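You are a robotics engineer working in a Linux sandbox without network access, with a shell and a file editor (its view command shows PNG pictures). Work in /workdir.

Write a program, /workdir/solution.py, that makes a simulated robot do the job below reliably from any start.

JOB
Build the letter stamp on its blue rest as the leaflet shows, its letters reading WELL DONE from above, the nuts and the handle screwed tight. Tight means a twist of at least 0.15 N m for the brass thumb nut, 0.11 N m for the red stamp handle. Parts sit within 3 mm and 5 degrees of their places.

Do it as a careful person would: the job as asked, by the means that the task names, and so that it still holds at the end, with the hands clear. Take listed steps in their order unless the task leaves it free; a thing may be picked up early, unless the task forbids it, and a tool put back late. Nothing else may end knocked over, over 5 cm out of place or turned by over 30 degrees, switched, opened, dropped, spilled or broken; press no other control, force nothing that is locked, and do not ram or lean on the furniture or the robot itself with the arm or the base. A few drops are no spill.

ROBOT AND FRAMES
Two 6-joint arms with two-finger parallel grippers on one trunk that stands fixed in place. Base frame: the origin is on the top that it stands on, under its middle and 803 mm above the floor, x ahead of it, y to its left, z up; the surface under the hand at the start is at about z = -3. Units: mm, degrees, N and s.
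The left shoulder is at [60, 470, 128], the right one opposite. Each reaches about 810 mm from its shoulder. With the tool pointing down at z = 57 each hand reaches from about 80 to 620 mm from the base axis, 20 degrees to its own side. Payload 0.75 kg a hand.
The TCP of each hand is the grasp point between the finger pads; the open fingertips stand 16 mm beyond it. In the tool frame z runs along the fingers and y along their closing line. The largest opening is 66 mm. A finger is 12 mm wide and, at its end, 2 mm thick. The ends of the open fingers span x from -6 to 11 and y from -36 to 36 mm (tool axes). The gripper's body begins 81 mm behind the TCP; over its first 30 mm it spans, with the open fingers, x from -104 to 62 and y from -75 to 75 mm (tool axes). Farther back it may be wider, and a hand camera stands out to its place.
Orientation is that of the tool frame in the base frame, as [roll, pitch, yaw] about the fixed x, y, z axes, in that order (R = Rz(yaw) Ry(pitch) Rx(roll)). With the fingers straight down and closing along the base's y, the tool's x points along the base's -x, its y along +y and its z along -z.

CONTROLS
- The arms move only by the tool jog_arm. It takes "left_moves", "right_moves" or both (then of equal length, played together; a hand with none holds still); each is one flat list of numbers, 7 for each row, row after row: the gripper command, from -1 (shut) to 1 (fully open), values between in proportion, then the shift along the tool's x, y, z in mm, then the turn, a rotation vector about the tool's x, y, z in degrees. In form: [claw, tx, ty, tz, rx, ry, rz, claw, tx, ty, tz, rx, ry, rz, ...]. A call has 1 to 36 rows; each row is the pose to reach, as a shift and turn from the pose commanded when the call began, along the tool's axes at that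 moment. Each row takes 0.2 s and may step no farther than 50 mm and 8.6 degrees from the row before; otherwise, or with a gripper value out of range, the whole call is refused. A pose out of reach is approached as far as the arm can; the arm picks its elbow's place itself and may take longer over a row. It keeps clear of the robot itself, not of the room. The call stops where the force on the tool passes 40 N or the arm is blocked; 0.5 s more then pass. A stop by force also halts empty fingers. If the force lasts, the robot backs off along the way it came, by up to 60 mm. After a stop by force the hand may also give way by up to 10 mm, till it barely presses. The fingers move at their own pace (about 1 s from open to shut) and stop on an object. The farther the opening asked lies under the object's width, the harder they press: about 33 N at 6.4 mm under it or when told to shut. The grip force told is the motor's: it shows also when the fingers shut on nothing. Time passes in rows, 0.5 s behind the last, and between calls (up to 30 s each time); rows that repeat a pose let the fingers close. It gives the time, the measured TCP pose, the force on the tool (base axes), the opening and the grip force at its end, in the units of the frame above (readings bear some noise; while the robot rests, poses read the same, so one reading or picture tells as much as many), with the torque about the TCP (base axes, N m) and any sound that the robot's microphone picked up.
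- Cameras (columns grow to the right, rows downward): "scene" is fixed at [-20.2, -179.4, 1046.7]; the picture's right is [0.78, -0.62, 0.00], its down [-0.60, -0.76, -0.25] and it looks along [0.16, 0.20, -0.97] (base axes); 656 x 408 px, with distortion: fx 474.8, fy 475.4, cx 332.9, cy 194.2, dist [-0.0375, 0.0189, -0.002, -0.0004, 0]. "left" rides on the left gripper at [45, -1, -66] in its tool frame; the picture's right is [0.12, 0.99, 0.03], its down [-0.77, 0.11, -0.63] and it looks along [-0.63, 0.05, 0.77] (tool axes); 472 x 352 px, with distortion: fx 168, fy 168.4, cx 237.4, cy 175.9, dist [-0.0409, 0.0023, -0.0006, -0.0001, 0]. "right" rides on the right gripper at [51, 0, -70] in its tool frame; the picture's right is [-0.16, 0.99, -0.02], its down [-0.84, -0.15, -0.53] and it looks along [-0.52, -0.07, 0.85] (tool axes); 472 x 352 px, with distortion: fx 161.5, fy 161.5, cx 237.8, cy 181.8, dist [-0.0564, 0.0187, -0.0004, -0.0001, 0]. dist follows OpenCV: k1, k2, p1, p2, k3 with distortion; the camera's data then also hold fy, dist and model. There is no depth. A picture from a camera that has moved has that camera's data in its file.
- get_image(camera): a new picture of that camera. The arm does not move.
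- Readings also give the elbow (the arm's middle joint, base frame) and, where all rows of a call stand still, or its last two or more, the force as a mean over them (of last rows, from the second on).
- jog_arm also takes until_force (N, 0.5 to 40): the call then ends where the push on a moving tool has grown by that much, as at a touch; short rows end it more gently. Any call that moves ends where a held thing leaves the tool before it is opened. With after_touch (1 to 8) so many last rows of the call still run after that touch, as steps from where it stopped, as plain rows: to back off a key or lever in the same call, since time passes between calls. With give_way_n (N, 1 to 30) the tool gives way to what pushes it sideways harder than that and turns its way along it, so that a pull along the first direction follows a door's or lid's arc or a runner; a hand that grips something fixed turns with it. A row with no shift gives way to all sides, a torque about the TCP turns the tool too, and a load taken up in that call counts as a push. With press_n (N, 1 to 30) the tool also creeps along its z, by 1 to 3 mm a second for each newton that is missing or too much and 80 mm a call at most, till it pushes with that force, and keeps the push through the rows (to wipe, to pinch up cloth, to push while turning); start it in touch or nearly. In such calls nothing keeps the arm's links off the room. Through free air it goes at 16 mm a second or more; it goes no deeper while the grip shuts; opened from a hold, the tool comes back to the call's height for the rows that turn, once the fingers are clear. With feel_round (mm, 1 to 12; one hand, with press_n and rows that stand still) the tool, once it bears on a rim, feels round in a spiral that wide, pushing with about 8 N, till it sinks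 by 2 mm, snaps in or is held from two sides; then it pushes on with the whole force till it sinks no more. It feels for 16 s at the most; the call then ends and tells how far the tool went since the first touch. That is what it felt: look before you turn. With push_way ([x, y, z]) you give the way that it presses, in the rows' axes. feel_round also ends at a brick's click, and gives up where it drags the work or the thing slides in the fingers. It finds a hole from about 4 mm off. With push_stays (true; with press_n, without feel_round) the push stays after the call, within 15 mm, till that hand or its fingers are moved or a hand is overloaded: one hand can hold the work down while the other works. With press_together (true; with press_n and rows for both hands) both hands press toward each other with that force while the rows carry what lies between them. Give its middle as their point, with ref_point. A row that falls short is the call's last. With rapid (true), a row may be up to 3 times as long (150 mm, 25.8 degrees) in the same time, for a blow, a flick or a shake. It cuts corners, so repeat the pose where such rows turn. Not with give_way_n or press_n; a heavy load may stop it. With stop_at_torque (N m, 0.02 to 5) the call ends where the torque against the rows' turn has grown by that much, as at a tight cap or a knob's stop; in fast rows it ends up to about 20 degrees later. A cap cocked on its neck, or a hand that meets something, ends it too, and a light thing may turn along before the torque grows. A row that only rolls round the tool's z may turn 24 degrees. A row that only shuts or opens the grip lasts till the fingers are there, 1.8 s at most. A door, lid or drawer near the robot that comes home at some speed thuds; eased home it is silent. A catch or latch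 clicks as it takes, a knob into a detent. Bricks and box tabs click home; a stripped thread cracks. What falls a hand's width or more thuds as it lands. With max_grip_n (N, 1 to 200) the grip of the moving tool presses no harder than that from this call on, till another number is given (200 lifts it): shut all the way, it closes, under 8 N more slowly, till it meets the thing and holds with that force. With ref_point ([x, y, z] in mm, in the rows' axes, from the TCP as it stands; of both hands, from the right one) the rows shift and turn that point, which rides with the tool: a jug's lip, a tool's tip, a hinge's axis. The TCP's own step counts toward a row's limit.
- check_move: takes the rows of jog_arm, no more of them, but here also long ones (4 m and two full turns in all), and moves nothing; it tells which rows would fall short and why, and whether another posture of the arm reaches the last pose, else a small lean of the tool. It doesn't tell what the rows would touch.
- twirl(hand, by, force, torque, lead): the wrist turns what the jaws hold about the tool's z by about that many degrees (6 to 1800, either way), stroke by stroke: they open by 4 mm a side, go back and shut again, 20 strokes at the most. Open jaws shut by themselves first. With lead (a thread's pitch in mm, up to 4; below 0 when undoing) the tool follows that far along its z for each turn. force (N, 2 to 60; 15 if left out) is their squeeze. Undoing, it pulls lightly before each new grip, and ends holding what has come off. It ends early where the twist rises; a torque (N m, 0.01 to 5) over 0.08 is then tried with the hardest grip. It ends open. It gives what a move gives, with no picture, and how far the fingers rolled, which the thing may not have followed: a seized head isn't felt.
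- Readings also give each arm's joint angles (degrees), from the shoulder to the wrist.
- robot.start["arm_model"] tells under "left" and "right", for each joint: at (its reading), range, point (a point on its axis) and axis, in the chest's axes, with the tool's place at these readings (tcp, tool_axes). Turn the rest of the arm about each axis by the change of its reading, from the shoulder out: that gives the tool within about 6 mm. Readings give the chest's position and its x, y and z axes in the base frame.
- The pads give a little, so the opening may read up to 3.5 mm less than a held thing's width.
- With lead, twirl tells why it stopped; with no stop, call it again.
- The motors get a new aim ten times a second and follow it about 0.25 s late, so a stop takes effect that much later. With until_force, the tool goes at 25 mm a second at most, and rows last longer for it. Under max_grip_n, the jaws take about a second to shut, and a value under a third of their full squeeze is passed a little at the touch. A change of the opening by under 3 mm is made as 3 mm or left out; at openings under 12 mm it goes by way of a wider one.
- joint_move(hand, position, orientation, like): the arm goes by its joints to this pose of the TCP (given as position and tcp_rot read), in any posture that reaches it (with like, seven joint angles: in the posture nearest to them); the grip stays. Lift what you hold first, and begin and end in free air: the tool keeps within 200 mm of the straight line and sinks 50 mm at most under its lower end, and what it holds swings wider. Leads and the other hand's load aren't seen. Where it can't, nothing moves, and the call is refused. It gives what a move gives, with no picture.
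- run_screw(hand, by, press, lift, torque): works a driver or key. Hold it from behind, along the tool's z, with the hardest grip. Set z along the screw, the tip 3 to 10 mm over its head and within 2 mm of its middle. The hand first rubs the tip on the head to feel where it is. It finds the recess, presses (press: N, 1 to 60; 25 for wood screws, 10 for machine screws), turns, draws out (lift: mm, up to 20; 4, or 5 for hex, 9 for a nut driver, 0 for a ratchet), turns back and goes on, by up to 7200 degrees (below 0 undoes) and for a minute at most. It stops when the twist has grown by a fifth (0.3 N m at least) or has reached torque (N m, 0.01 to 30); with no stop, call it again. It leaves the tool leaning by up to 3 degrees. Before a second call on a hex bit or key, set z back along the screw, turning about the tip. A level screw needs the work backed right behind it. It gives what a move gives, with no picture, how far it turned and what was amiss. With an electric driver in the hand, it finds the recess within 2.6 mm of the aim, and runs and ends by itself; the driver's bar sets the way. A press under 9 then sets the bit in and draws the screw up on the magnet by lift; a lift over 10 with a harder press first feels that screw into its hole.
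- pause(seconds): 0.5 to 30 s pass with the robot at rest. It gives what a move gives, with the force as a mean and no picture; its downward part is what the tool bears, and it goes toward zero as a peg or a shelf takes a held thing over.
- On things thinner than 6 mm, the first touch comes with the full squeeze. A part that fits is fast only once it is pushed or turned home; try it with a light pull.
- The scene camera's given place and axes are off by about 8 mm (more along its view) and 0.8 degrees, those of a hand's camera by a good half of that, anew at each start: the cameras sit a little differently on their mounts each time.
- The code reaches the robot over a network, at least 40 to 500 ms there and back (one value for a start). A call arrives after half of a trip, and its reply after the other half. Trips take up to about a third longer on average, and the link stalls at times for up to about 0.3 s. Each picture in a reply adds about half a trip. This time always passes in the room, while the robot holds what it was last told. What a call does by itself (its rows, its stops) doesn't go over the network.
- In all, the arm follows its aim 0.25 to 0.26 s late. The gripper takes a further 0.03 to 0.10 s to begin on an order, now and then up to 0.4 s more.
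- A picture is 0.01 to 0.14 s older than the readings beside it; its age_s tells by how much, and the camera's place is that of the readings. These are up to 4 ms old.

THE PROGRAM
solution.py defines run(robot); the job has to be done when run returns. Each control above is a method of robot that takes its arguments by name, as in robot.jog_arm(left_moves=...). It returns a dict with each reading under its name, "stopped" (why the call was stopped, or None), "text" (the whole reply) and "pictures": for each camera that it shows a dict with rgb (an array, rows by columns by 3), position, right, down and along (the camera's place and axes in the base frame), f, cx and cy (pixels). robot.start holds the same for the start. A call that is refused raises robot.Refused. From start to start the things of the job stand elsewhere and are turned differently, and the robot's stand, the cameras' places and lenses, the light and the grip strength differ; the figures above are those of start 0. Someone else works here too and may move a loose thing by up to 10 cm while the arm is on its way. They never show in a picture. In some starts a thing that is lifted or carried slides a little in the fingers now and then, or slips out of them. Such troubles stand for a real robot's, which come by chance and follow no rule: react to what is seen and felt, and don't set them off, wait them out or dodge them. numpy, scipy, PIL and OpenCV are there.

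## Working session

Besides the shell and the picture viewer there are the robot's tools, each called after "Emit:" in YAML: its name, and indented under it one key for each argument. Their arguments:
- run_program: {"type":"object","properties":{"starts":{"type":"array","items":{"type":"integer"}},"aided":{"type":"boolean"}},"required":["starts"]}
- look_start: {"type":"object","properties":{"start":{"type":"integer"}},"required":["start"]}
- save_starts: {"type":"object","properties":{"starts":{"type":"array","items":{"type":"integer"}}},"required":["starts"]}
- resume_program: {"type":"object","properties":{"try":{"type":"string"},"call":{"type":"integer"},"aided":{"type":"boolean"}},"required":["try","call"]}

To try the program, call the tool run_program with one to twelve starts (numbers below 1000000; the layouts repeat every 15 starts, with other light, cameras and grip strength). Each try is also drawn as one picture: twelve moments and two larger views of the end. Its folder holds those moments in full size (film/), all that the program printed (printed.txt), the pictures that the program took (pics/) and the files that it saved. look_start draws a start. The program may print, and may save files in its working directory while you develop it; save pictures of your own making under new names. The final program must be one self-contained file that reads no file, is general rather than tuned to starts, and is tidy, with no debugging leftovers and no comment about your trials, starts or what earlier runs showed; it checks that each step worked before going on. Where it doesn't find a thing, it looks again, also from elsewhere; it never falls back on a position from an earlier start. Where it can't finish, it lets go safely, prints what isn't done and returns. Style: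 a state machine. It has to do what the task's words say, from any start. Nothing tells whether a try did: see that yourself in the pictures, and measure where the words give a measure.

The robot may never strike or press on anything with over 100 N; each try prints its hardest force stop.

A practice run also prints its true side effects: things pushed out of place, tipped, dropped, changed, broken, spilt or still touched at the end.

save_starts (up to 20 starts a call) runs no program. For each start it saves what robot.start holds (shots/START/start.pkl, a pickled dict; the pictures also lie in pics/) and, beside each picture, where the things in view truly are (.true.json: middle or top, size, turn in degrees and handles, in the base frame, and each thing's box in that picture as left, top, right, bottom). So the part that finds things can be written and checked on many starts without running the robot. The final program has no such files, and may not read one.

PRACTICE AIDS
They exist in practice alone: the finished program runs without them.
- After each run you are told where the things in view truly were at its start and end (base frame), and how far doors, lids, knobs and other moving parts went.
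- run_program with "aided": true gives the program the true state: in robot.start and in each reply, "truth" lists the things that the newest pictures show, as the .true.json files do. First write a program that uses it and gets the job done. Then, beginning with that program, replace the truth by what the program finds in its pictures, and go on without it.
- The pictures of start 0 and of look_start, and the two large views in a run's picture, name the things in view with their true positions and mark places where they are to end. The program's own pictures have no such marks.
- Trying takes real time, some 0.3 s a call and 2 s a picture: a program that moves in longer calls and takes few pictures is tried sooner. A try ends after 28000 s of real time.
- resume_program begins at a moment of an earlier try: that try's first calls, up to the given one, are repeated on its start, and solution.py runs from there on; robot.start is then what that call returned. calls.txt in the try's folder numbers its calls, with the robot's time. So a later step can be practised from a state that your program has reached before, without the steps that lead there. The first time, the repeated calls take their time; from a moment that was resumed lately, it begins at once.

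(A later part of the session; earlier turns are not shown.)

```bash
cd /workdir && ls && ls src dev runs && wc -l src/*.py && sed -n 1,200p runs/028_start23/say.txt | cut -c1-220 | head -120
```

```text
dev
pics
runs
shots
solution.py
src
start0
v
dev:
base0.py
build.py
c1.py
c2.py
calls.py
crop.py
d0.py
d1.py
dump.py
ed.py
f1.py
f2.py
f3.py
fit0.py
g1.py
h1.py
h2.py
h3.py
h4.py
h5.py
k1.py
k2.py
kin0.py
l1.py
l2.py
lib.py
m1.py
m2.pkl
m2.py
m3.py
mont.py
plot.py
r1.py
rec.py
replay.py
sc.py
show.py
spy.py
src_024
sum.py
t.py
tr.py
v1.py
v2.py
v3.py
v4.py
v5.py
v6.py
x1.py
x2.py
x3.py
x4.py
x5.py
x6.py
x7.py
x8.py
x9.py
xa.py
xb.py

runs:
002_start1
003_start0
004_start0
005_start0
006_start0
006_start3
007_start3
008_start3
009_start1
009_start12
009_start13
009_start14
009_start2
009_start3
009_start4
009_start5
009_start6
009_start7
009_start8
009_start9
010_start1
011_start1
011_start4
012_start2
013_start2
014_start3
015_start3
016_start3
017_start3
018_start1
018_start14
019_start14
020_start14
021_start14
022_start14
023_start14
024_start20
024_start21
024_start22
025_start23
025_start24
025_start25
025_start26
026_start23
027_start23
028_start23

src:
a_geom.py
b_parts.py
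c_belief.py
d_things.py
e_view.py
f_hand.py
g_find.py
h_parts.py
i_bench.py
j_job.py
  216 src/a_geom.py
  124 src/b_parts.py
   63 src/c_belief.py
  120 src/d_things.py
  147 src/e_view.py
  183 src/f_hand.py
  133 src/g_find.py
  130 src/h_parts.py
  182 src/i_bench.py
  406 src/j_job.py
 1704 total

SNAP 141
FIND letter W
  go 142 l (204 61 129) err (0.7 0.8 -1.2) 0.1 F (0 -3 -0) j7 119
 look 143 | guess 0.08@175,-31 0.08@63,-81 0.08@63,-80
  go 144 l (196 13 128) err (1.6 1.5 -1.5) 0.2 F (-1 5 -2) j7 122
 look 145 | guess 0.08@74,-9 0.08@68,6 0.08@70,-2
  go 146 l (146 12 129) err (1.5 0.4 -0.9) 0.1 F (1 -7 0) j7 128
 look 147 | guess 0.08@12,-6 0.08@18,-12 0.08@41,-27
  go 148 l (280 13 129) err (-0.1 1.5 -0.6) 0.4 F (-2 4 -0) j7 113
 look 149 | guess 0.08@170,-24 0.08@140,-129 0.08@140,-129
  go 150 l (195 243 130) err (0.3 1.1 0.2) 0.2 F (1 -2 -0) j7 108
 look 151 | guess 0.08@71,215 0.08@74,215 0.08@55,100
  go 152 l (280 241 130) err (0.4 -0.3 0.2) 0.3 F (-3 3 -1) j7 95
 look 153 | guess 0.08@225,346 0.08@140,100 0.08@140,101
  go 154 l (110 243 130) err (0.6 1.3 0.2) 0.2 F (1 -4 0) j7 126
 look 155 | guess 0.31@19,220 0.12@31,323 0.10@65,216
  go 156 l (30 231 95) err (0.9 -0.3 -0.3) 0.3 F (0 -0 1) j7 146
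 look 157 | guess 0.40@19,220 0.11@7,220 0.09@20,233 W:69/0.43/2.4m0.1 W:93/0.52/3.6m0.2 W:82/0.49/4.4m0.1
  go 158 l (25 241 130) err (0.6 -0.3 0.1) 0.3 F (-0 -4 -0) j7 148
 look 159 | guess 0.51@-15,183 0.40@18,220 0.12@26,323
  go 160 l (-6 195 95) err (0.5 0.0 -0.0) 0.3 F (2 4 -0) j7 152
 look 161 | guess 0.46@-18,179 0.07@-5,173 0.05@-5,181 W:86/0.38/1.7m0.3 W:74/0.33/2.0m0.4 W:69/0.20/2.5m0.2 W:83/0.28/1.7m0.2 W:87/0.44/3.3m0.2 W:86/0.27/3.2m0.2 W:84/0.34/2.2m0.2 W:95/0.21/2.0m0.1 W:88/0.21/2.1m0.1 W:7
  go 163 l (-20 181 95) err (-0.5 -0.2 0.1) 0.3 F (0 4 -0) j7 -150
 look 164
 look 165 W:67/0.70/3.8 W:65/0.68/2.9
FOUND letter W (-15.2 168.2 -0.2) 13 tilt 85
GRASP letter W t=344 s=0.961
  go 166 l (-21 190 46) err (-0.5 -0.4 0.8) 0.0 F (-0 0 3) j7 -151
 look 167 W:82/0.68/2.3
  go 168 l (-21 189 28) err (-0.8 -1.7 7.2) 0.6 F (2 8 32) j7 -150
 look 169 W:66/0.58/1.9 W:64/0.61/1.9
  go 170 l (-21 188 28) err (-0.6 -2.7 7.1) 1.1 F (1 7 30) j7 -150
 look 171 W:60/0.56/2.1 W:64/0.57/1.2
!! letter W: the fingers did not get down beside it
RECOVER letter W t=356 s=0.961
  claw 172 32 31.2 0.8
  go 173 l (-21 187 108) err (0.3 0.2 -0.3) 0.2 F (-1 -1 -3) j7 -150
SNAP 173
FIND letter W
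  go 175 l (-5 158 130) err (0.4 0.6 0.1) 0.3 F (0 3 -1) j7 51
 look 176 | guess 0.51@-18,180 0.42@19,215 0.09@66,212
  go 177 l (-9 169 95) err (0.3 -0.1 -0.0) 0.1 F (0 -0 1) j7 52
 look 178 | guess 0.46@-19,181 0.06@-6,179 0.05@2,205 W:91/0.36/2.1m0.1 W:84/0.30/2.8m0.3 W:70/0.30/2.8m0.1 W:75/0.23/4.3m0.2 W:78/0.36/2.9m0.2 W:76/0.34/1.6m0.1 W:75/0.31/3.1m0.2 W:81/0.46/3.0m0.3 W:71/0.36/1.7m0.1 W:90
  go 179 l (-1 169 95) err (0.7 -0.7 -0.3) 0.4 F (-0 -3 0) j7 106
 look 180
 look 181 W:81/0.72/2.5
FOUND letter W (-16.1 168.1 0.8) 15 tilt 78
GRASP letter W t=384 s=0.961
  go 183 l (-22 190 46) err (0.0 0.2 0.2) 0.2 F (-0 -1 2) j7 -149
 look 184 W:65/0.77/4.4 W:86/0.74/2.4
  go 185 l (-23 189 28) err (-0.3 -1.7 7.1) 0.8 F (2 8 33) j7 -149
 look 186 W:60/0.57/5.2 W:57/0.70/4.2
  go 187 l (-23 188 28) err (-0.2 -1.4 7.2) 1.0 F (2 8 30) j7 -149
 look 188 W:68/0.68/1.6
!! letter W: the fingers did not get down beside it
RECOVER letter W t=406 s=0.961
  claw 189 32 31.2 0.7
  go 190 l (-22 188 108) err (0.7 -0.4 -0.2) 0.2 F (1 0 -2) j7 -149
SNAP 190
FIND letter W
  go 192 l (-2 168 130) err (-0.3 0.1 -0.3) 0.1 F (0 2 -2) j7 100
 look 193 | guess 0.45@-19,178 0.39@18,214 0.13@-90,129
  go 194 l (-4 179 95) err (0.5 0.1 -0.1) 0.2 F (1 -1 2) j7 101
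 look 195 | guess 0.42@-20,179 0.06@-7,178 0.05@-5,169 W:69/0.23/2.3m0.1 W:54/0.27/4.5m0.1 W:70/0.30/3.4m0.3 W:91/0.31/1.2m0.2 W:83/0.30/1.2m0.1 W:96/0.39/2.3m0.1 W:85/0.37/3.1m0.1 W:70/0.21/2.9m0.2 W:85/0.28/2.4m0.1 W:8
  go 196 l (-7 181 95) err (0.3 0.8 -0.2) 0.3 F (0 0 -0) j7 157
 look 197
 look 198 W:52/0.79/2.4
FOUND letter W (-15.7 168.0 1.6) 13 tilt 79
GRASP letter W t=435 s=0.961
  go 201 l (-22 189 46) err (-0.8 -0.4 0.2) 0.2 F (-0 -1 3) j7 -150
 look 202 W:88/0.68/4.4 W:76/0.65/2.1
  go 203 l (-22 189 28) err (-0.5 -1.4 7.6) 0.6 F (2 9 30) j7 -151
 look 204 W:91/0.53/2.0 W:97/0.67/3.7
  go 205 l (-22 188 28) err (-0.9 -1.5 7.7) 0.9 F (1 10 30) j7 -151
 look 206 W:59/0.61/1.8 W:66/0.54/1.9
!! letter W: the fingers did not get down beside it
RECOVER letter W t=459 s=0.961
  claw 207 32 30.8 0.0
  go 208 l (-21 187 108) err (1.0 -0.4 0.1) 0.4 F (-1 -0 -4) j7 -150
SNAP 208
FIND letter W
  go 210 l (-6 179 130) err (0.8 -0.1 0.1) 0.2 F (1 4 -2) j7 151
 look 211 | guess 0.47@-19,177 0.36@16,212 0.12@17,223
  go 212 l (-9 189 95) err (0.2 0.2 -0.2) 0.2 F (0 -1 2) j7 152
 look 213 | guess 0.46@-19,178 0.06@-7,177 0.05@-4,166 W:73/0.27/1.4m0.1 W:74/0.35/1.5m0.2 W:85/0.37/3.6m0.2 W:81/0.35/2.6m0.2 W:71/0.39/3.5m0.2 W:77/0.23/2.1m0.1 W:96/0.25/2.6m0.1 W:76/0.37/2.7m0.3 W:70/0.24/1.3m0.1 W:8
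  go 215 l (-20 179 95) err (-0.3 -1.7 0.5) 0.2 F (2 2 0) j7 -151
 look 216
 look 217 W:83/0.82/4.7 W:66/0.76/2.8
FOUND letter W (-15.9 167.9 0.7) -91 tilt 79
GRASP letter W t=501 s=0.961
  go 218 l (-22 190 45) err (-0.8 0.5 -0.1) 0.4 F (0 -0 2) j7 -150
 look 219 W:83/0.64/2.1
  go 220 l (-22 189 28) err (-0.2 -1.0 8.0) 0.7 F (1 8 26) j7 -150
 look 221 W:63/0.55/2.7 W:68/0.56/2.1
  go 222 l (-21 188 28) err (-0.0 -1.7 8.0) 1.0 F (2 5 29) j7 -150
 look 223 W:64/0.54/1.8 W:68/0.49/1.4
!! letter W: the fingers did not get down beside it
RECOVER letter W t=513 s=0.961
  claw 224 31 31.2 0.6
  go 225 l (-21 188 108) err (0.7 -0.1 -0.4) 0.4 F (0 -1 -3) j7 -149
SNAP 225
FIND letter W
  go 227 l (-6 157 130) err (0.2 0.7 0.1) 0.3 F (0 3 -1) j7 51
 look 228 | guess 0.53@-19,179 0.43@18,209 0.37@-81,158
  go 229 l (-10 168 95) err (-0.0 0.0 0.0) 0.1 F (-0 -1 2) j7 52
 look 230 | guess 0.47@-20,180 0.07@0,204 0.06@-6,177 W:91/0.42/2.1m0.2 W:80/0.24/1.6m0.1 W:88/0.32/1.4m0.3 W:81/0.37/1.9m0.1 W:70/0.36/3.4m0.2 W:69/0.42/2.3m0.2 W:79/0.33/2.1m0.1 W:81/0.45/2.5m0.3 W:81/0.44/0.9m0.2 W:84
  go 231 l (-1 169 95) err (0.9 0.0 -0.2) 0.4 F (0 -3 0) j7 106
 look 232
 look 233 W:81/0.64/1.2
FOUND letter W (-16.8 167.4 4.3) 15 tilt 79
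GRASP letter W t=540 s=0.961
  go 235 l (-23 188 45) err (-0.3 -0.8 -0.1) 0.3 F (-0 -1 2) j7 -150
 look 236 W:89/0.74/4.6 W:109/0.79/2.7
  go 237 l (-21 189 35) err (0.4 -0.2 -0.2) 0.3 F (-0 0 2) j7 -150
  go 238 l (-22 189 28) err (0.2 -0.9 8.0) 0.8 F (3 8 34) j7 -150
 look 239 W:88/0.63/4.7 W:69/0.65/4.3
  go 240 l (-22 188 28) err (-0.2 -1.3 8.2) 0.9 F (2 12 26) j7 -150
 look 241 W:84/0.53/2.2 W:109/0.52/1.9
!! letter W: the fingers did not get down beside it
```

```bash
cd /workdir && cat src/j_job.py
```

```text
# ----------------------------------------------------------------- the job

PATIENCE = 8
ELBOW_ROOM = 132.0
SLOW, BRISK = 7.5, 15.0
SNUG = 0.1
WRIST_FRICTION = 0.04
FALLEN = 25.0
LEAN_BACK, LEAN_AHEAD = -52.0, 36.0


class Job(Bench):
    """The state machine: each state does one step and returns the next state."""

    def __init__(self, robot):
        super().__init__(robot)
        self.part, self.yaw = self.rest, 0.0

    def run(self, state):
        while state:
            try:
                state = state()
            except (Trouble, self.robot.Refused) as trouble:
                print("%s: %s" % (self.part.name, trouble))
                self.part.troubles += 1
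                state = None if state == self.finish else self.recover if self.part.troubles < PATIENCE else self.finish
        missing = [part.name for part in self.steps if not part.done]
        print("Not done: %s." % ", ".join(missing) if missing else "The stamp is built.")

    def get_bearings(self):
        """Both hands look at the rest from several sides, which shows how their readings err."""
        self.use(None)
        self.find(self.rest)
        for side in ("right", "left"):
            self.use(side)
            for height, yaw, claw in ((150, 0, -0.4), (60, 10, 0.3), (105, 70, 1.0), (75, -60, 0.6)):
                self.hand.claw = claw
                goal = self.vantage(self.rest.pose()[:3, 3], height, yaw_of(self.rest.pose()) + 90 + yaw)
                goal[0, 3] = max(goal[0, 3], 125)
                self.hand.travel(goal, 60)
                self.look(self.rest)
        return self.make_room if norm(self.rest.pose()[:2, 3]) < ELBOW_ROOM and not self.frame.placed else self.choose

    def make_room(self):
        """Draw the rest a little way from the trunk, end by end, so that a hand can turn above it."""
        rest, middle = self.rest, (LEDGE_FROM + LEDGE_TO + WALL_THICK) / 2
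        spot = rest.pose()[:2, 3]
        goal = flat(*unit(spot) * min(ELBOW_ROOM + 8 - norm(spot), 38)) @ rest.pose()
        grips = [flat(end * middle * rest.scale(), 0, REST_FLOOR + 2 + TIP, 90) @ DOWN @ flat(x=-3) for end in (-1, 1)]
        for _ in range(8):
            ways = [(goal @ grip - rest.pose() @ grip)[:2, 3] @ unit(spot) for grip in grips]
            if np.mean(ways) < 6 and max(ways) < 10:
                break
            self.use(rest.side)
            grip, hand = grips[np.argmax(ways)], self.hand
            hand.open_to(42)
            hand.travel(flat(z=25) @ rest.pose() @ grip, 70)
            self.look(rest)
            hand.move(rest.pose() @ grip, step=5, free=False)
            hand.open_to(0)
            hand.move(flat(*unit(spot) * min(max(ways) + 12, 32)) @ hand.pose(), step=4, free=False)
            hand.open_to(42)
            self.find(rest)
        return self.choose

    def choose(self):
        waiting = [part for part in self.steps if not part.done]
        if not waiting:
            return self.check_stamp
        for self.part in waiting:
            if not self.part.known and (self.part is waiting[0] or not self.part.letter):
                self.find(self.part)
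        part = self.part = waiting[0]
        if not part.placed and part.found_in_place():
            part.rise = np.clip(part.off_place()[2], 0, part.entry - part.sink) if part.torque else 0.0
            part.put_in_place()
        return self.grasp if not part.placed else self.screw if part.torque else self.choose

    def place_yaw(self, grip):
        """The yaw in its place at which the part, held by this grip, suits the wrist; and the wrist's angle."""
        part = self.part
        yaws = (0,) if part.letter else range(0, 360, 10) if part.torque else part.yaws
        reached = [(yaw, self.hand.angles_for(part.target() @ flat(yaw=yaw) @ grip)) for yaw in yaws]
        best = 155 * SIDES[self.hand.side] if part.torque else 0
        return min(((yaw, 999 if angles is None else angles[5]) for yaw, angles in reached), key=lambda pair: abs(pair[1] - best))

    def choose_grip(self):
        """The tool's pose on the part that keeps the fingers clear of other parts and the wrist off its limits."""
        part, fingers = self.part, finger_shape(self.part.opening)
        others = np.vstack([apply(other.pose(), other.shape.seen_from(np.array([0, 0, 1e3]))[0] * other.scale())
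                            for other in self.parts if other.known and other is not part])

        def cost(grip):
            goal = part.pose() @ grip
            angles = self.hand.angles_for(goal)
            if angles is None:
                return np.inf
            wrist = max(abs(angles[5]) - 5, 0 if part.torque else abs(self.place_yaw(grip)[1]))
            failed = sum((goal[:3, 1] @ other[:3, 1] + 0.1) ** 4 * (norm(goal[:3, 3] - other[:3, 3]) < 10) for other in part.failed_grips)
            return (wrist / 100) ** 6 + norm(grip[:2, 3]) / 5 + 30 * failed - 3 * min(fingers.gap(apply(inv(goal), others)), 4)

        return min((flat(z=part.tip * part.scale() + TIP, yaw=yaw) @ DOWN @ flat(x=-shift)
                    for yaw in part.yaws for shift in part.shifts), key=cost)

    def grasp(self):
        part = self.part
        y = part.pose()[1, 3]
        self.use(part.side if abs(y) < 140 else "left" if y > 0 else "right")
        if tilt_of(part.pose()) > FALLEN:
            self.close_on(self.fallen_grip)
            return self.set_down
        grip = self.choose_grip()
        part.failed_grips.append(part.pose() @ grip)
        self.close_on(lambda: part.pose() @ grip)
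        part.failed_grips.pop()
        return self.carry

    def close_on(self, grip):
        """Take hold of the part; grip gives the tool's pose on it, as it is now believed to lie."""
        part, hand = self.part, self.hand
        hand.claw = 2 * part.opening / WIDEST - 1
        hand.travel(flat(z=25) @ grip())
        if self.look(part):
            raise Trouble("it is no longer where it lay")
        if norm((grip() - hand.pose())[:2, 3]) > 1.5:
            hand.move(flat(z=15) @ grip())
        for _ in range(2):
            hand.move(grip(), step=5 if part.hint is None else 2, free=False)
            self.look(part)
            if abs(inv(grip()) @ hand.pose())[:3, 3].max() < 3:
                break
        else:
            raise Trouble("the fingers did not get down beside it")
        hand.open_to(0, max_grip_n=200)
        if not self.holds():
            raise Trouble("the fingers did not close on it")
        held = pose((inv(hand.pose()) @ part.pose())[:3, 3] * (1, 0, 1), (inv(grip()) @ part.pose())[:3, :3])
        part.put(hand, (0, 0, 0), held, (0.5, 0.15, 0.5, 0.2, 0.3, 8 if part.torque else 0.3))

    def spare_spot(self):
        """A pose on the bare table beyond the rest, on the hand's side, where the hand has room to lean."""
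        side = SIDES[self.hand.side]
        return self.table.pose() @ flat(self.rest.pose()[0, 3] + 100 if self.rest.known else 280, 135 * side, 0, -90 * side)

    def fallen_grip(self):
        """The tool's pose across the head of a fallen part; it leans toward the head where there is room."""
        head, spare = self.part.point(z=self.part.tip + PINCH), self.spare_spot()
        roomy = norm((head - spare)[:2, 3]) < 45 and head[:3, 2] @ spare[:3, 0] > 0.85
        yaw = np.degrees(np.arctan2(head[1, 2], head[0, 2]))
        height = spare[2, 3] + self.part.width / 2 + 1.5 if roomy else max(head[2, 3], spare[2, 3] + BOARD_TOP + PINCH + 1.5)
        return flat(*head[:2, 3], height, yaw) @ leaning(LEAN_AHEAD * roomy) @ DOWN @ flat(-PAD_MIDDLE, 0, PINCH - TIP)

    def set_down(self):
        """Put the held part on the spare spot, as nearly upright as the hand can lean, to take it afresh."""
        part, hand = self.part, self.hand
        held, spare = DOWN @ inv(hand.pose()) @ part.pose(), self.spare_spot()
        lean = leaning(np.clip(wrap(-np.degrees(np.arctan2(held[0, 2], held[2, 2])) + 90) - 90, LEAN_BACK, LEAN_AHEAD))
        goal = spare @ flat(z=-apply(lean @ held, part.shape.rows[:, :3] * part.scale())[:, 2].min()) @ lean @ DOWN
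        hand.travel(flat(z=25) @ goal)
        hand.move(goal, step=4, free=False)
        hand.open_to(part.opening)
        part.lose()
        hand.lift(50, step=15)
        part.set_downs += 1
        if part.set_downs > 3:
            raise Trouble("it had to be set down once more")
        return self.choose

    def holds(self):
        hand = self.hand
        return abs(hand.opening - self.part.width * self.part.scale()) < 2.5 and hand.reply[hand.side + "_grasp_force"] > 3

    def over_place(self, rise, aside=(0, 0)):
        """The tool's pose that puts the held part so high above its place."""
        return self.part.target() @ flat(*aside, rise, self.yaw) @ inv(self.part.pose()) @ self.hand.pose()

    def watch(self):
        """Look at the held part and at the stamp; tells whether the stamp is where it was."""
        missing = self.look(self.part, *self.stamp())
        if not self.holds():
            raise Trouble("it slipped out of the fingers")
        return not set(self.stamp()) <= set(missing)

    def carry(self):
        part, hand = self.part, self.hand
        hand.lift(25, step=12)
        if not self.holds():
            raise Trouble("it slipped out of the fingers")
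        self.yaw = self.place_yaw(inv(part.pose()) @ hand.pose())[0]
        goal = self.over_place(part.entry + 35)
        if part.large:  # It would hide its place, so the hand first stops beside it.
            beside = [goal @ flat(y=way) for way in range(-100, 101, 20)]
            goal = max(beside, key=lambda aside: (hand.angles_for(flat(x=15) @ aside) is not None, aside[0, 3]))
        hand.travel(goal)
        if not self.watch():
            self.rest.lose()
            raise Trouble("the rest is no longer where it stood")
        if part.large:
            hand.move(self.over_place(part.entry + 20))
        return self.seat

    def seat(self):
        """Lower the part onto its place, in a widening spiral of tries, until it sinks in."""
        part = self.part
        entry = part.entry * part.scale()
        for attempt in range(12):
            height = self.touch(0.5 * np.sqrt(max(attempt - 1, 0)) * np.array([np.cos(2.4 * attempt), np.sin(2.4 * attempt)]))
            if not part.torque and height < entry - part.sink / 2:
                return self.push_home
            if part.torque and height < entry + 0.6 - part.sink / 3 and self.thread_takes():
                return self.screw
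        raise Trouble("it does not go into its place")

    def touch(self, aside):
        """Lower the held part so far beside its place; tells how high above the place it stops."""
        part, hand = self.part, self.hand
        entry = part.entry * part.scale()
        hand.move(self.over_place(entry + 7, aside), step=15)
        self.watch()
        for rise in (3.5, 3, 2.5):
            hand.move(self.over_place(entry + rise, aside), step=15)
            if norm(part.off_place()[:2] - aside) < 1.2 * part.play:
                break
        hand.move(self.over_place(entry - 4, aside), step=2, free=False)
        return self.height_after_touch()

    def jostle(self):
        """After a touch, the held part and the stamp may have shifted a little."""
        for part in self.stamp() + [self.part]:
            self.belief.loosen(part, part.slack() * (0.2 if part.placed else 0.05))

    def height_after_touch(self):
        self.jostle()
        self.watch()
        return self.part.off_place()[2]

    def run_down(self, rate):
        """Turn the held part as far as the wrist goes; tells whether it ran freely."""
        hand = self.hand
        wrist = hand.angles[5]
        hand.swing(WRIST_LIMIT - 5 + wrist * SIDES[hand.side], rate, stop_at_torque=SNUG)
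        self.part.rise -= THREAD_PITCH * abs(hand.angles[5] - wrist) / 360
        return not hand.reply["stopped"]

    def thread_takes(self):
        """Give the part a first turn: let go of it if that draws it down, else turn it back."""
        part, hand = self.part, self.hand
        wrist, part.rise = hand.angles[5], (part.entry - part.sink) * part.scale()
        self.run_down(SLOW)
        if self.height_after_touch() > (part.entry * part.scale() + part.rise) / 2:
            hand.swing(-abs(hand.angles[5] - wrist), BRISK)
            return False
        hand.open_to(part.parting)
        part.put_in_place()
        return True

    def push_home(self):
        for depth in (1.5, 2.5, 3.5):
            self.hand.move(self.over_place(-depth), step=4, free=False)
            if self.height_after_touch() < depth:
                return self.release
        raise Trouble("it sticks on its way down")

    def regrip(self, force):
        """Take a fresh grip on the part on its thread, with the wrist wound back."""
        part, hand = self.part, self.hand
        hand.open_to(part.parting)
        self.jostle()
        part.put_in_place()
        grip = flat(z=max(part.rise, 0) + (part.tip - 1) * part.scale() + TIP) @ DOWN @ flat(x=-PAD_MIDDLE)
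        yaw, wrist = self.place_yaw(grip)
        grip = flat(yaw=yaw) @ grip
        if norm((inv(part.target() @ grip) @ hand.pose())[:3, 3]) > 12:
            hand.travel(flat(z=18) @ part.target() @ grip)
        else:
            hand.twist((hand.angles[5] - wrist) * SIDES[hand.side])
        if part in self.look(*self.stamp(), part):
            part.lose()
            raise Trouble("it is not on its thread")
        goal = part.target() @ flat(*part.off_place()[:2]) @ grip
        for tolerance in (1.0, 1.3, 1.6):
            if norm((inv(goal) @ hand.pose())[:3, 3]) > tolerance:
                hand.move(goal, step=5)
        hand.open_to(0, max_grip_n=force)
        if not self.holds():
            raise Trouble("the fingers did not close on it")

    def screw(self):
        part = self.part
        self.regrip(14)
        free = self.run_down(BRISK if part.rise > 2.3 * THREAD_PITCH else SLOW)
        return self.screw if free and part.rise > -THREAD_PITCH else self.tighten

    def tighten(self):
        """Twist on by notches with the hardest grip, until the torque is well above what is asked."""
        part, hand = self.part, self.hand
        peaks = []
        while len(peaks) < 8 and not part.tight:
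            self.regrip(200)
            torques = [0.0, 0.0]
            while len(torques) < 14 and not part.tight:
                hand.twist(part.notch)
                torques.append(hand.torque() - WRIST_FRICTION)
                part.tight = np.mean(torques[-3:]) > part.torque + 0.055 or torques[-1] > part.torque + 0.1
            peaks.append(np.convolve(torques, (0.5, 0.5)).max())
            part.tight |= sum(peak > part.torque + 0.025 for peak in peaks) > 2  # The grip gives no more.
            if peaks[-1] < SNUG / 2 and part.rise > -3 * THREAD_PITCH:
                return self.screw
        if not part.tight:
            raise Trouble("it takes only %.2f N m" % max(peaks))
        part.rise = 0.0
        return self.centre if part is self.handle else self.release

    def tighten_again(self):
        """Drawing down the second nut has levelled the plate under the first."""
        self.part = self.nuts[0]
        self.part.tight = False
        return self.tighten

    def centre(self):
        """The frame has some play on its ledges: slide the stamp to their middle by its handle."""
        for _ in range(4):
            self.belief.loosen(self.frame, self.frame.slack() / 2)
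            self.look(*self.stamp())
            way = (self.frame.target() - self.frame.pose())[:2, 3]
            if norm(way) < 1.3:
                break
            self.hand.move(flat(*way) @ self.hand.pose(), free=False)
        return self.release

    def release(self):
        part, hand = self.part, self.hand
        hand.open_to(part.parting)
        self.jostle()
        part.put_in_place()
        hand.lift(45, step=20)
        if part in self.look(*dict.fromkeys(self.stamp() + [part])) and not part.tight:
            part.lose()
            raise Trouble("it did not stay in its place")
        if part.letter and all(block.placed for block in self.blocks):
            return self.check_letters
        return self.tighten_again if part is self.nuts[1] else self.choose

    def check_letters(self):
        """Before the plate covers them, each letter has to be seen upright in its slot."""
        doubtful = self.blocks
        for x, yaw in ((0, 0), (-25, 30), (25, -30)):
            if doubtful and self.go_over(self.frame.point(x)[:2, 3], 100, yaw_of(self.frame.pose()) + 90 + yaw, "left"):
                missing = self.look(*self.stamp(), *doubtful)
                doubtful = [block for block in doubtful
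                            if block in missing or read_letter(self.view, block, block.pose())[1:] != (block.letter, 0)]
        for self.part in doubtful:
            self.part.lose()
        if doubtful:
            raise Trouble("it is not upright in its slot")
        return self.choose

    def check_stamp(self):
        """Measure from two sides how far the parts on top sit from their places."""
        parts = [self.frame, self.plate, *self.nuts, self.handle]
        for part in parts:
            self.belief.loosen(part, (1, 1, 1, 0.5, 0.5, 1))
        for yaw in (-35, 35):
            if self.go_over(self.rest.pose()[:2, 3], 125, yaw_of(self.rest.pose()) + 90 + yaw, "right"):
                self.look(self.rest, *parts)
        self.part = self.handle
        if norm(self.frame.off_place()[:2]) > 2.4 and self.handle.troubles < PATIENCE:
            self.handle.troubles += 3
            self.regrip(200)
            return self.centre
        for part in parts:
            aside, height = norm(part.off_place()[:2]), part.off_place()[2]
            if max(aside, height) > 3 or tilt_of(part.pose()) > 5:
                print("The %s seems to sit %.1f mm from its place." % (part.name, norm(part.off_place())))
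        return self.finish

    def recover(self):
        part = self.part
        hand = self.hand = self.holder() or self.hand
        if part.carrier is hand and self.holds():
            if not self.rest.known:
                self.find(self.rest)
            self.use(hand.side)
            return self.carry if part.troubles % 2 else self.set_down
        if part.known and part.base and not part.placed:
            part.lose()
        hand.open_to(max(part.parting, hand.opening), max_grip_n=200)
        hand.travel(flat(z=max(TRAVEL_HEIGHT - hand.pose()[2, 3], 0)) @ hand.pose())
        return self.choose if self.rest.known else self.get_bearings

    def finish(self):
        """Set down what is still held, and take both hands clear."""
        part = self.part
        hand = self.hand = self.holder() or self.hand
        if part.carrier is hand and self.holds():
            part.set_downs = 0
            self.set_down()
        hand.open_to(max(part.parting, hand.opening))
        self.use(None)


def run(robot):
    job = Job(robot)
    job.run(job.get_bearings)
```

```bash
cd /workdir && cat src/a_geom.py src/b_parts.py
```

```text
import itertools

import cv2
import numpy as np
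from scipy import ndimage
from scipy.spatial import ConvexHull
from scipy.spatial.transform import Rotation


# ---------------------------------------------------------------- geometry

def turn(vector):
    """Rotation matrix of a rotation vector in degrees."""
    return cv2.Rodrigues(np.radians(np.asarray(vector, float)))[0]


def turn_of(matrix):
    axis = np.array([matrix[2, 1] - matrix[1, 2], matrix[0, 2] - matrix[2, 0], matrix[1, 0] - matrix[0, 1]])
    angle = np.arctan2(norm(axis), np.trace(matrix[:3, :3]) - 1)
    if angle > 3:
        return Rotation.from_matrix(matrix[:3, :3]).as_rotvec(degrees=True)
    return unit(axis) * np.degrees(angle)


def pose(place=(0, 0, 0), rotation=None):
    matrix = np.eye(4)
    matrix[:3, 3] = place
    if rotation is not None:
        matrix[:3, :3] = rotation
    return matrix


def flat(x=0.0, y=0.0, z=0.0, yaw=0.0):
    return pose((x, y, z), turn((0, 0, yaw)))


def leaning(angle):
    """The pose that tips z toward x."""
    return pose(rotation=turn((0, angle, 0)))


def nudge(six):
    """The pose for a shift (mm) and a rotation vector (degrees)."""
    return pose(six[:3], turn(six[3:6]))


def six_of(matrix):
    return np.r_[matrix[:3, 3], turn_of(matrix)]


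def inv(matrix):
    return pose(-matrix[:3, :3].T @ matrix[:3, 3], matrix[:3, :3].T)


def apply(matrix, points):
    return np.asarray(points, float) @ matrix[:3, :3].T + matrix[:3, 3]


def yaw_of(matrix):
    return np.degrees(np.arctan2(matrix[1, 0], matrix[0, 0]))


def tilt_of(matrix):
    return np.degrees(np.arccos(np.clip(matrix[2, 2], -1, 1)))


def wrap(angle, period=360.0):
    return (angle + period / 2) % period - period / 2


def norm(vector):
    return np.linalg.norm(vector, axis=-1)


def unit(vector):
    return vector / np.maximum(norm(vector), 1e-9)[..., None]


class Picture:
    """One camera image with its lens; points are given in the camera's axes."""

    def __init__(self, data):
        self.rgb = np.asarray(data["rgb"], np.float32)
        self.height, self.width = self.rgb.shape[:2]
        self.focal = np.array([data["f"], data.get("fy", data["f"])], float)
        self.centre = np.array([data["cx"], data["cy"]], float)
        self.dist = np.array(data.get("dist", np.zeros(5)), float)
        axes = np.array([data["right"], data["down"], data["along"]], float).T
        self.told = pose(data["position"], Rotation.from_matrix(axes).as_matrix())
        smooth = cv2.blur(self.rgb, (3, 1))
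        self.faint = 1.0 + 1.5 * np.median(norm(smooth[1:] - smooth[:-1]))

    def project(self, points):
        depth = np.maximum(points[..., 2], 1.0)
        x, y = points[..., 0] / depth, points[..., 1] / depth
        k1, k2, p1, p2, k3 = self.dist
        r2 = np.minimum(x * x + y * y, 4.5)
        gain = 1 + r2 * (k1 + r2 * (k2 + r2 * k3))
        u = x * gain + 2 * p1 * x * y + p2 * (r2 + 2 * x * x)
        v = y * gain + p1 * (r2 + 2 * y * y) + 2 * p2 * x * y
        return np.stack([u, v], -1) * self.focal + self.centre

    def rays(self, pixels):
        lens = np.array([[self.focal[0], 0, self.centre[0]], [0, self.focal[1], self.centre[1]], [0, 0, 1]])
        stop = (cv2.TERM_CRITERIA_COUNT, 30, 0)
        pixels = np.asarray(pixels, float).reshape(-1, 1, 2)
        flat_rays = cv2.undistortPointsIter(pixels, lens, self.dist, None, None, stop)[:, 0]
        return np.c_[flat_rays, np.ones(len(flat_rays))]

    def inside(self, pixels, margin=2):
        return ((pixels >= margin) & (pixels <= np.array([self.width, self.height]) - 1 - margin)).all(-1)

    def sample(self, pixels, image=None):
        """Values of the image at a two-dimensional array of pixels."""
        image = self.rgb if image is None else image
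        spots = np.clip(pixels, -5, 2000).astype(np.float32)
        return cv2.remap(image, spots, None, cv2.INTER_CUBIC, borderMode=cv2.BORDER_REPLICATE)


# ------------------------------------------------------------------ shapes

ANY = (0.0, 0.0, 0.0)


def rectangle(length, width, x=0.0, y=0.0):
    return np.array([[1, -1], [1, 1], [-1, 1], [-1, -1]]) * [length / 2, width / 2] + [x, y]


def polygon(diameter, x=0.0, y=0.0, sides=16):
    angles = np.arange(sides) * 2 * np.pi / sides
    return np.c_[np.cos(angles), np.sin(angles)] * diameter / 2 / np.cos(np.pi / sides) + [x, y]


class Shape:
    """Points along a rigid thing's edges, and the convex solids that can hide them.

    An edge point has a direction, the normals of its two faces, and a tint: the mix of
    colours that falls off across its outline (ANY where that is not known). Marks are
    the edges of holes and letters. The level is the height of the edges that show best.
    """

    def __init__(self, spacing, level):
        self.spacing, self.middle, self.radius = spacing, np.array([0.0, 0, level]), 0.0
        self.rows, self.solids, self.holes = [], [], []

    def edge(self, start, end, face, other, tint, outline_only=False, mark=False):
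        count = max(1, int(norm(end - start) / self.spacing + 0.37))
        for share in (np.arange(count) + 0.8) / (count + 0.6):
            self.rows.append(np.r_[start + share * (end - start), unit(end - start), face, other, tint, outline_only, mark])

    def prism(self, corners, low, high, tint=ANY, foot=True, creases=True):
        up = np.array([0.0, 0, 1])
        sides = np.roll(corners, -1, 0) - corners
        normals = unit(np.c_[sides[:, 1], -sides[:, 0], np.zeros(len(sides))])
        for i, (a, b) in enumerate(zip(corners, np.roll(corners, -1, 0))):
            self.edge(np.r_[a, high], np.r_[b, high], up, normals[i], tint, not creases)
            self.edge(np.r_[a, low], np.r_[a, high], normals[i - 1], normals[i], tint, not creases or len(corners) > 4)
            if foot:
                self.edge(np.r_[a, low], np.r_[b, low], normals[i], -up, tint, not creases)
        limits = np.r_[(normals[:, :2] * corners).sum(1), high, -low]
        self.solids.append((np.vstack([normals, up, -up]), limits))

    def hole(self, corners, high, tint=ANY):
        self.holes.append(np.r_[corners.mean(0), high])
        for a, b in zip(corners, np.roll(corners, -1, 0)):
            wall = unit(np.array([a[1] - b[1], b[0] - a[0], 0]))
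            self.edge(np.r_[b, high], np.r_[a, high], np.array([0.0, 0, 1]), wall, tint, mark=True)

    def lump(self, corners):
        planes = np.unique(ConvexHull(corners).equations.round(4), axis=0)
        self.solids.append((planes[:, :3], -planes[:, 3]))

    def lathe(self, profile, tint, sides=24):
        """A convex turned solid, given by its diameter at several heights."""
        rings = np.array([np.insert(polygon(width, sides=sides), 2, height, axis=1) for height, width in profile])
        onward, up = np.roll(rings, -1, 1), np.tile([0.0, 0, 1], (1, sides, 1))
        faces = np.vstack([-up, unit(np.cross((onward - rings)[:-1], np.diff(rings, axis=0))), up])
        for i, j in np.ndindex(len(rings), sides):
            self.edge(rings[i, j], onward[i, j], faces[i + 1, j], faces[i, j], tint, True)
            if i:
                self.edge(rings[i - 1, j], rings[i, j], faces[i, j - 1], faces[i, j], tint, True)
        self.lump(rings.reshape(-1, 3))

    def done(self):
        self.rows = np.array(self.rows)
        self.radius = norm(self.rows[:, :3]).max()
        return self

    def seen_from(self, eye):
        """Edge points, their directions and tints, and which of them face the eye.

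        Each direction is signed so that the thing lies to its left, seen from the eye.
        """
        points, along, face, other, tint = (self.rows[:, i:i + 3] for i in range(0, 15, 3))
        sight = eye - points
        first, second = (sight * face).sum(1) > 0, (sight * other).sum(1) > 0
        facing = np.where(self.rows[:, 15] > 0, first ^ second, first | second)
        along = along * np.where(first, 1, -1)[:, None]
        plain = first & second & ((face[:, 2] < 0.9) | (tint.sum(1) < 0.9))
        return points, along, tint * ~plain[:, None], facing

    def gap(self, points):
        """About how far the nearest of the points lies outside the solids."""
        return min((points @ normals.T - limits).max(1).min() for normals, limits in self.solids)

    def hides(self, eye, points, grown=-0.1):
        """Which of the points lie behind this shape, grown by so much, seen from the eye."""
        sight = eye - points
        hidden = np.zeros(len(points), bool)
        for normals, limits in self.solids:
            speed = sight @ normals.T + 1e-9
            reach = (limits + grown - points @ normals.T) / speed
            enter = np.where(speed < 0, reach, 0).max(1)
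            leave = np.where(speed > 0, reach, 1).min(1)
            hidden |= np.maximum(enter, 0) < leave
        return hidden


# The parts at their nominal size, in mm. Each part's origin is the middle of its underside.
REST_LENGTH, REST_WIDTH, REST_FLOOR = 176.67, 84.01, 7.29
LEDGE_FROM, LEDGE_TO, LEDGE_WIDTH, LEDGE_TOP = 50.36, 74.34, 60.02, 15.25
WALL_THICK, WALL_TOP = 3.06, 21.22
FRAME_LENGTH, FRAME_WIDTH, FRAME_THICK = 144.00, 55.58, 9.67
SLOT_WIDTH, SLOT_PITCH, ROW_PITCH = 14.44, 20.09, 32.58
STUD_AT, STUD_WIDTH, STUD_TOP, COLLAR_WIDTH, COLLAR_TOP = 57.49, 5.44, 37.17, 9.34, 20.89
PLATE_LENGTH, PLATE_WIDTH, PLATE_THICK, PLATE_HOLE, PLATE_STUD_TOP = 143.85, 53.42, 8.66, 7.09, 15.88
HEAD_WIDTH, STEM_WIDTH, STEM_TOP, BLOCK_TOP = 16.84, 13.20, 14.06, 25.05
NUT_WIDTH, NUT_TOP, NUT_HOLE = 21.36, 12.40, 7.56
HANDLE_FOOT = ((0, 20), (12, 20), (18, 15))
HANDLE_KNOB = ((18, 15), (26.3, 30), (38.2, 30.9), (40.5, 25), (42, 8))
THREAD_PITCH = 1.0
BOARD_TOP, RUNNER_TOP = 8.3, 17.2

PALE, DARK = (0.1, 0.3, 0.9), (-0.6, -0.6, -0.3)
BLUE, RED, BRIGHT = (-0.8, -0.1, 0.6), (0.45, -0.9, 0.0), (0.6, 0.6, 0.5)


def slot_place(row, column):
    """The middle of a slot in the frame's axes: x runs along the words, y up the letters."""
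    return (column - 1.5) * SLOT_PITCH, (0.5 - row) * ROW_PITCH


def rest_shape():
    shape = Shape(3.0, REST_FLOOR)
    shape.prism(rectangle(REST_LENGTH, REST_WIDTH), 0, REST_FLOOR, BLUE)
    length, middle = LEDGE_TO - LEDGE_FROM, (LEDGE_TO + LEDGE_FROM) / 2
    for end in (-1, 1):
        shape.prism(rectangle(length, LEDGE_WIDTH, end * middle), REST_FLOOR, LEDGE_TOP)
        shape.prism(rectangle(WALL_THICK, LEDGE_WIDTH + 2 * WALL_THICK, end * (LEDGE_TO + WALL_THICK / 2)),
                    REST_FLOOR, WALL_TOP)
        for side in (-1, 1):
            shape.prism(rectangle(length, WALL_THICK, end * middle, side * (LEDGE_WIDTH + WALL_THICK) / 2),
                        REST_FLOOR, WALL_TOP)
    return shape.done()


def frame_shape():
    shape = Shape(3.0, FRAME_THICK)
    shape.prism(rectangle(FRAME_LENGTH, FRAME_WIDTH), 0, FRAME_THICK, PALE)
    for row, column in itertools.product(range(2), range(4)):
        shape.hole(rectangle(SLOT_WIDTH, SLOT_WIDTH, *slot_place(row, column)), FRAME_THICK, PALE)
    for x in (-STUD_AT, STUD_AT):
        shape.prism(polygon(COLLAR_WIDTH, x, sides=12), FRAME_THICK, COLLAR_TOP, foot=False)
        shape.prism(polygon(STUD_WIDTH, x, sides=12), COLLAR_TOP, STUD_TOP, foot=False)
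    return shape.done()


def plate_shape():
    shape = Shape(3.0, PLATE_THICK)
    shape.prism(rectangle(PLATE_LENGTH, PLATE_WIDTH), 0, PLATE_THICK)
    for x in (-STUD_AT, STUD_AT):
        shape.hole(polygon(PLATE_HOLE, x, sides=12), PLATE_THICK)
    shape.prism(polygon(STUD_WIDTH, sides=12), PLATE_THICK, PLATE_STUD_TOP, PALE, creases=False)
    return shape.done()


def arc(x, width, start, end):
    angles = np.radians(np.linspace(start, end, 25))
    return list(zip(x + width * np.cos(angles), 5.4 * np.sin(angles)))


DARK_LETTERS = "EA"
STROKES = {
    "W": [[(-5.4, 5.4), (-2.7, -5.4), (0, 2.2), (2.7, -5.4), (5.4, 5.4)]],
    "E": [[(4, 5.4), (-3.8, 5.4), (-3.8, -5.4), (4, -5.4)], [(-3.8, 0), (2.6, 0)]],
    "L": [[(-3.5, 5.4), (-3.5, -5.4), (4, -5.4)]],
    "D": [[(-3.5, 5.4), (-3.5, -5.4)] + arc(-1, 5.5, -90, 90) + [(-3.5, 5.4)]],
    "O": [arc(0, 4.4, 0, 360)],
    "N": [[(-3.8, -5.4), (-3.8, 5.4), (3.8, -5.4), (3.8, 5.4)]],
    "A": [[(-4.4, -5.4), (0, 5.4), (4.4, -5.4)], [(-2.7, -1.6), (2.7, -1.6)]],
    "T": [[(-4.4, 5.4), (4.4, 5.4)], [(0, 5.4), (0, -5.4)]],
}


def glyph(letter):
    """A picture of the letter, 20 mm square at 20 pixels a mm, with rows along y."""
    sheet = np.zeros((401, 401), np.uint8)
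    return cv2.polylines(sheet, [np.int32(np.rint(np.multiply(stroke, 20) + 200)) for stroke in STROKES[letter]], False, 1, 41)


def block_shape(letter):
    shape = Shape(2.0, BLOCK_TOP)
    shape.prism(rectangle(HEAD_WIDTH, HEAD_WIDTH), STEM_TOP, BLOCK_TOP)
    shape.prism(rectangle(STEM_WIDTH, STEM_WIDTH), 0, STEM_TOP)
    for contour in cv2.findContours(glyph(letter), cv2.RETR_LIST, cv2.CHAIN_APPROX_NONE)[0]:
        corners = np.insert(contour[::-36, 0] / 20 - 10, 2, BLOCK_TOP, axis=1)
        for start, end in zip(corners, np.roll(corners, -1, 0)):
            shape.edge(start, end, (0, 0, 1), (0, 0, -1), DARK if letter in DARK_LETTERS else BRIGHT, mark=True)
    return shape.done()


def nut_shape():
    shape = Shape(2.0, NUT_TOP)
    shape.prism(polygon(NUT_WIDTH, sides=10), 0, NUT_TOP)
    shape.hole(polygon(NUT_HOLE, sides=10), NUT_TOP)
    return shape.done()


def handle_shape():
    shape = Shape(2.0, HANDLE_KNOB[2][0])
    shape.lathe(HANDLE_FOOT, RED)
    shape.lathe(HANDLE_KNOB, RED)
    return shape.done()


def finger_shape(opening):
    """Both fingers in the tool's axes: three straight outline edges each, and their bulk."""
    shape = Shape(4.0, 0.0)
    tip, heel, root = np.array([[8.4, -0.25, 16.0], [-1.55, -0.25, 16.0], [-23.7, 5.95, -44.2]])
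    nail, back = np.array([[8.4, 1.8, 16.0], [17.2, 21.85, -29.2]])
    blade = [tip, heel, root, nail, (-1.5, 1.5, 16), (20, 6, -44), (20, 28, -44), (-23.5, 28, -44)]
    knuckle = [(x, y, z) for x, z in ((19, -36), (33, -52), (33, -80), (-30, -80), (-23, -44)) for y in (6, 45)]
    for side in (-1, 1):
        def placed(points):
            return np.add(points, (0, opening / 2, 0)) * (1, side, 1)
        for start, end in ((root, heel), (heel, tip), (nail, back)):
            shape.edge(*placed([end, start])[::side], (1, 0, 0), (-1, 0, 0), DARK)
        shape.lump(placed(blade))
        shape.lump(placed(knuckle))
    return shape.done()
```

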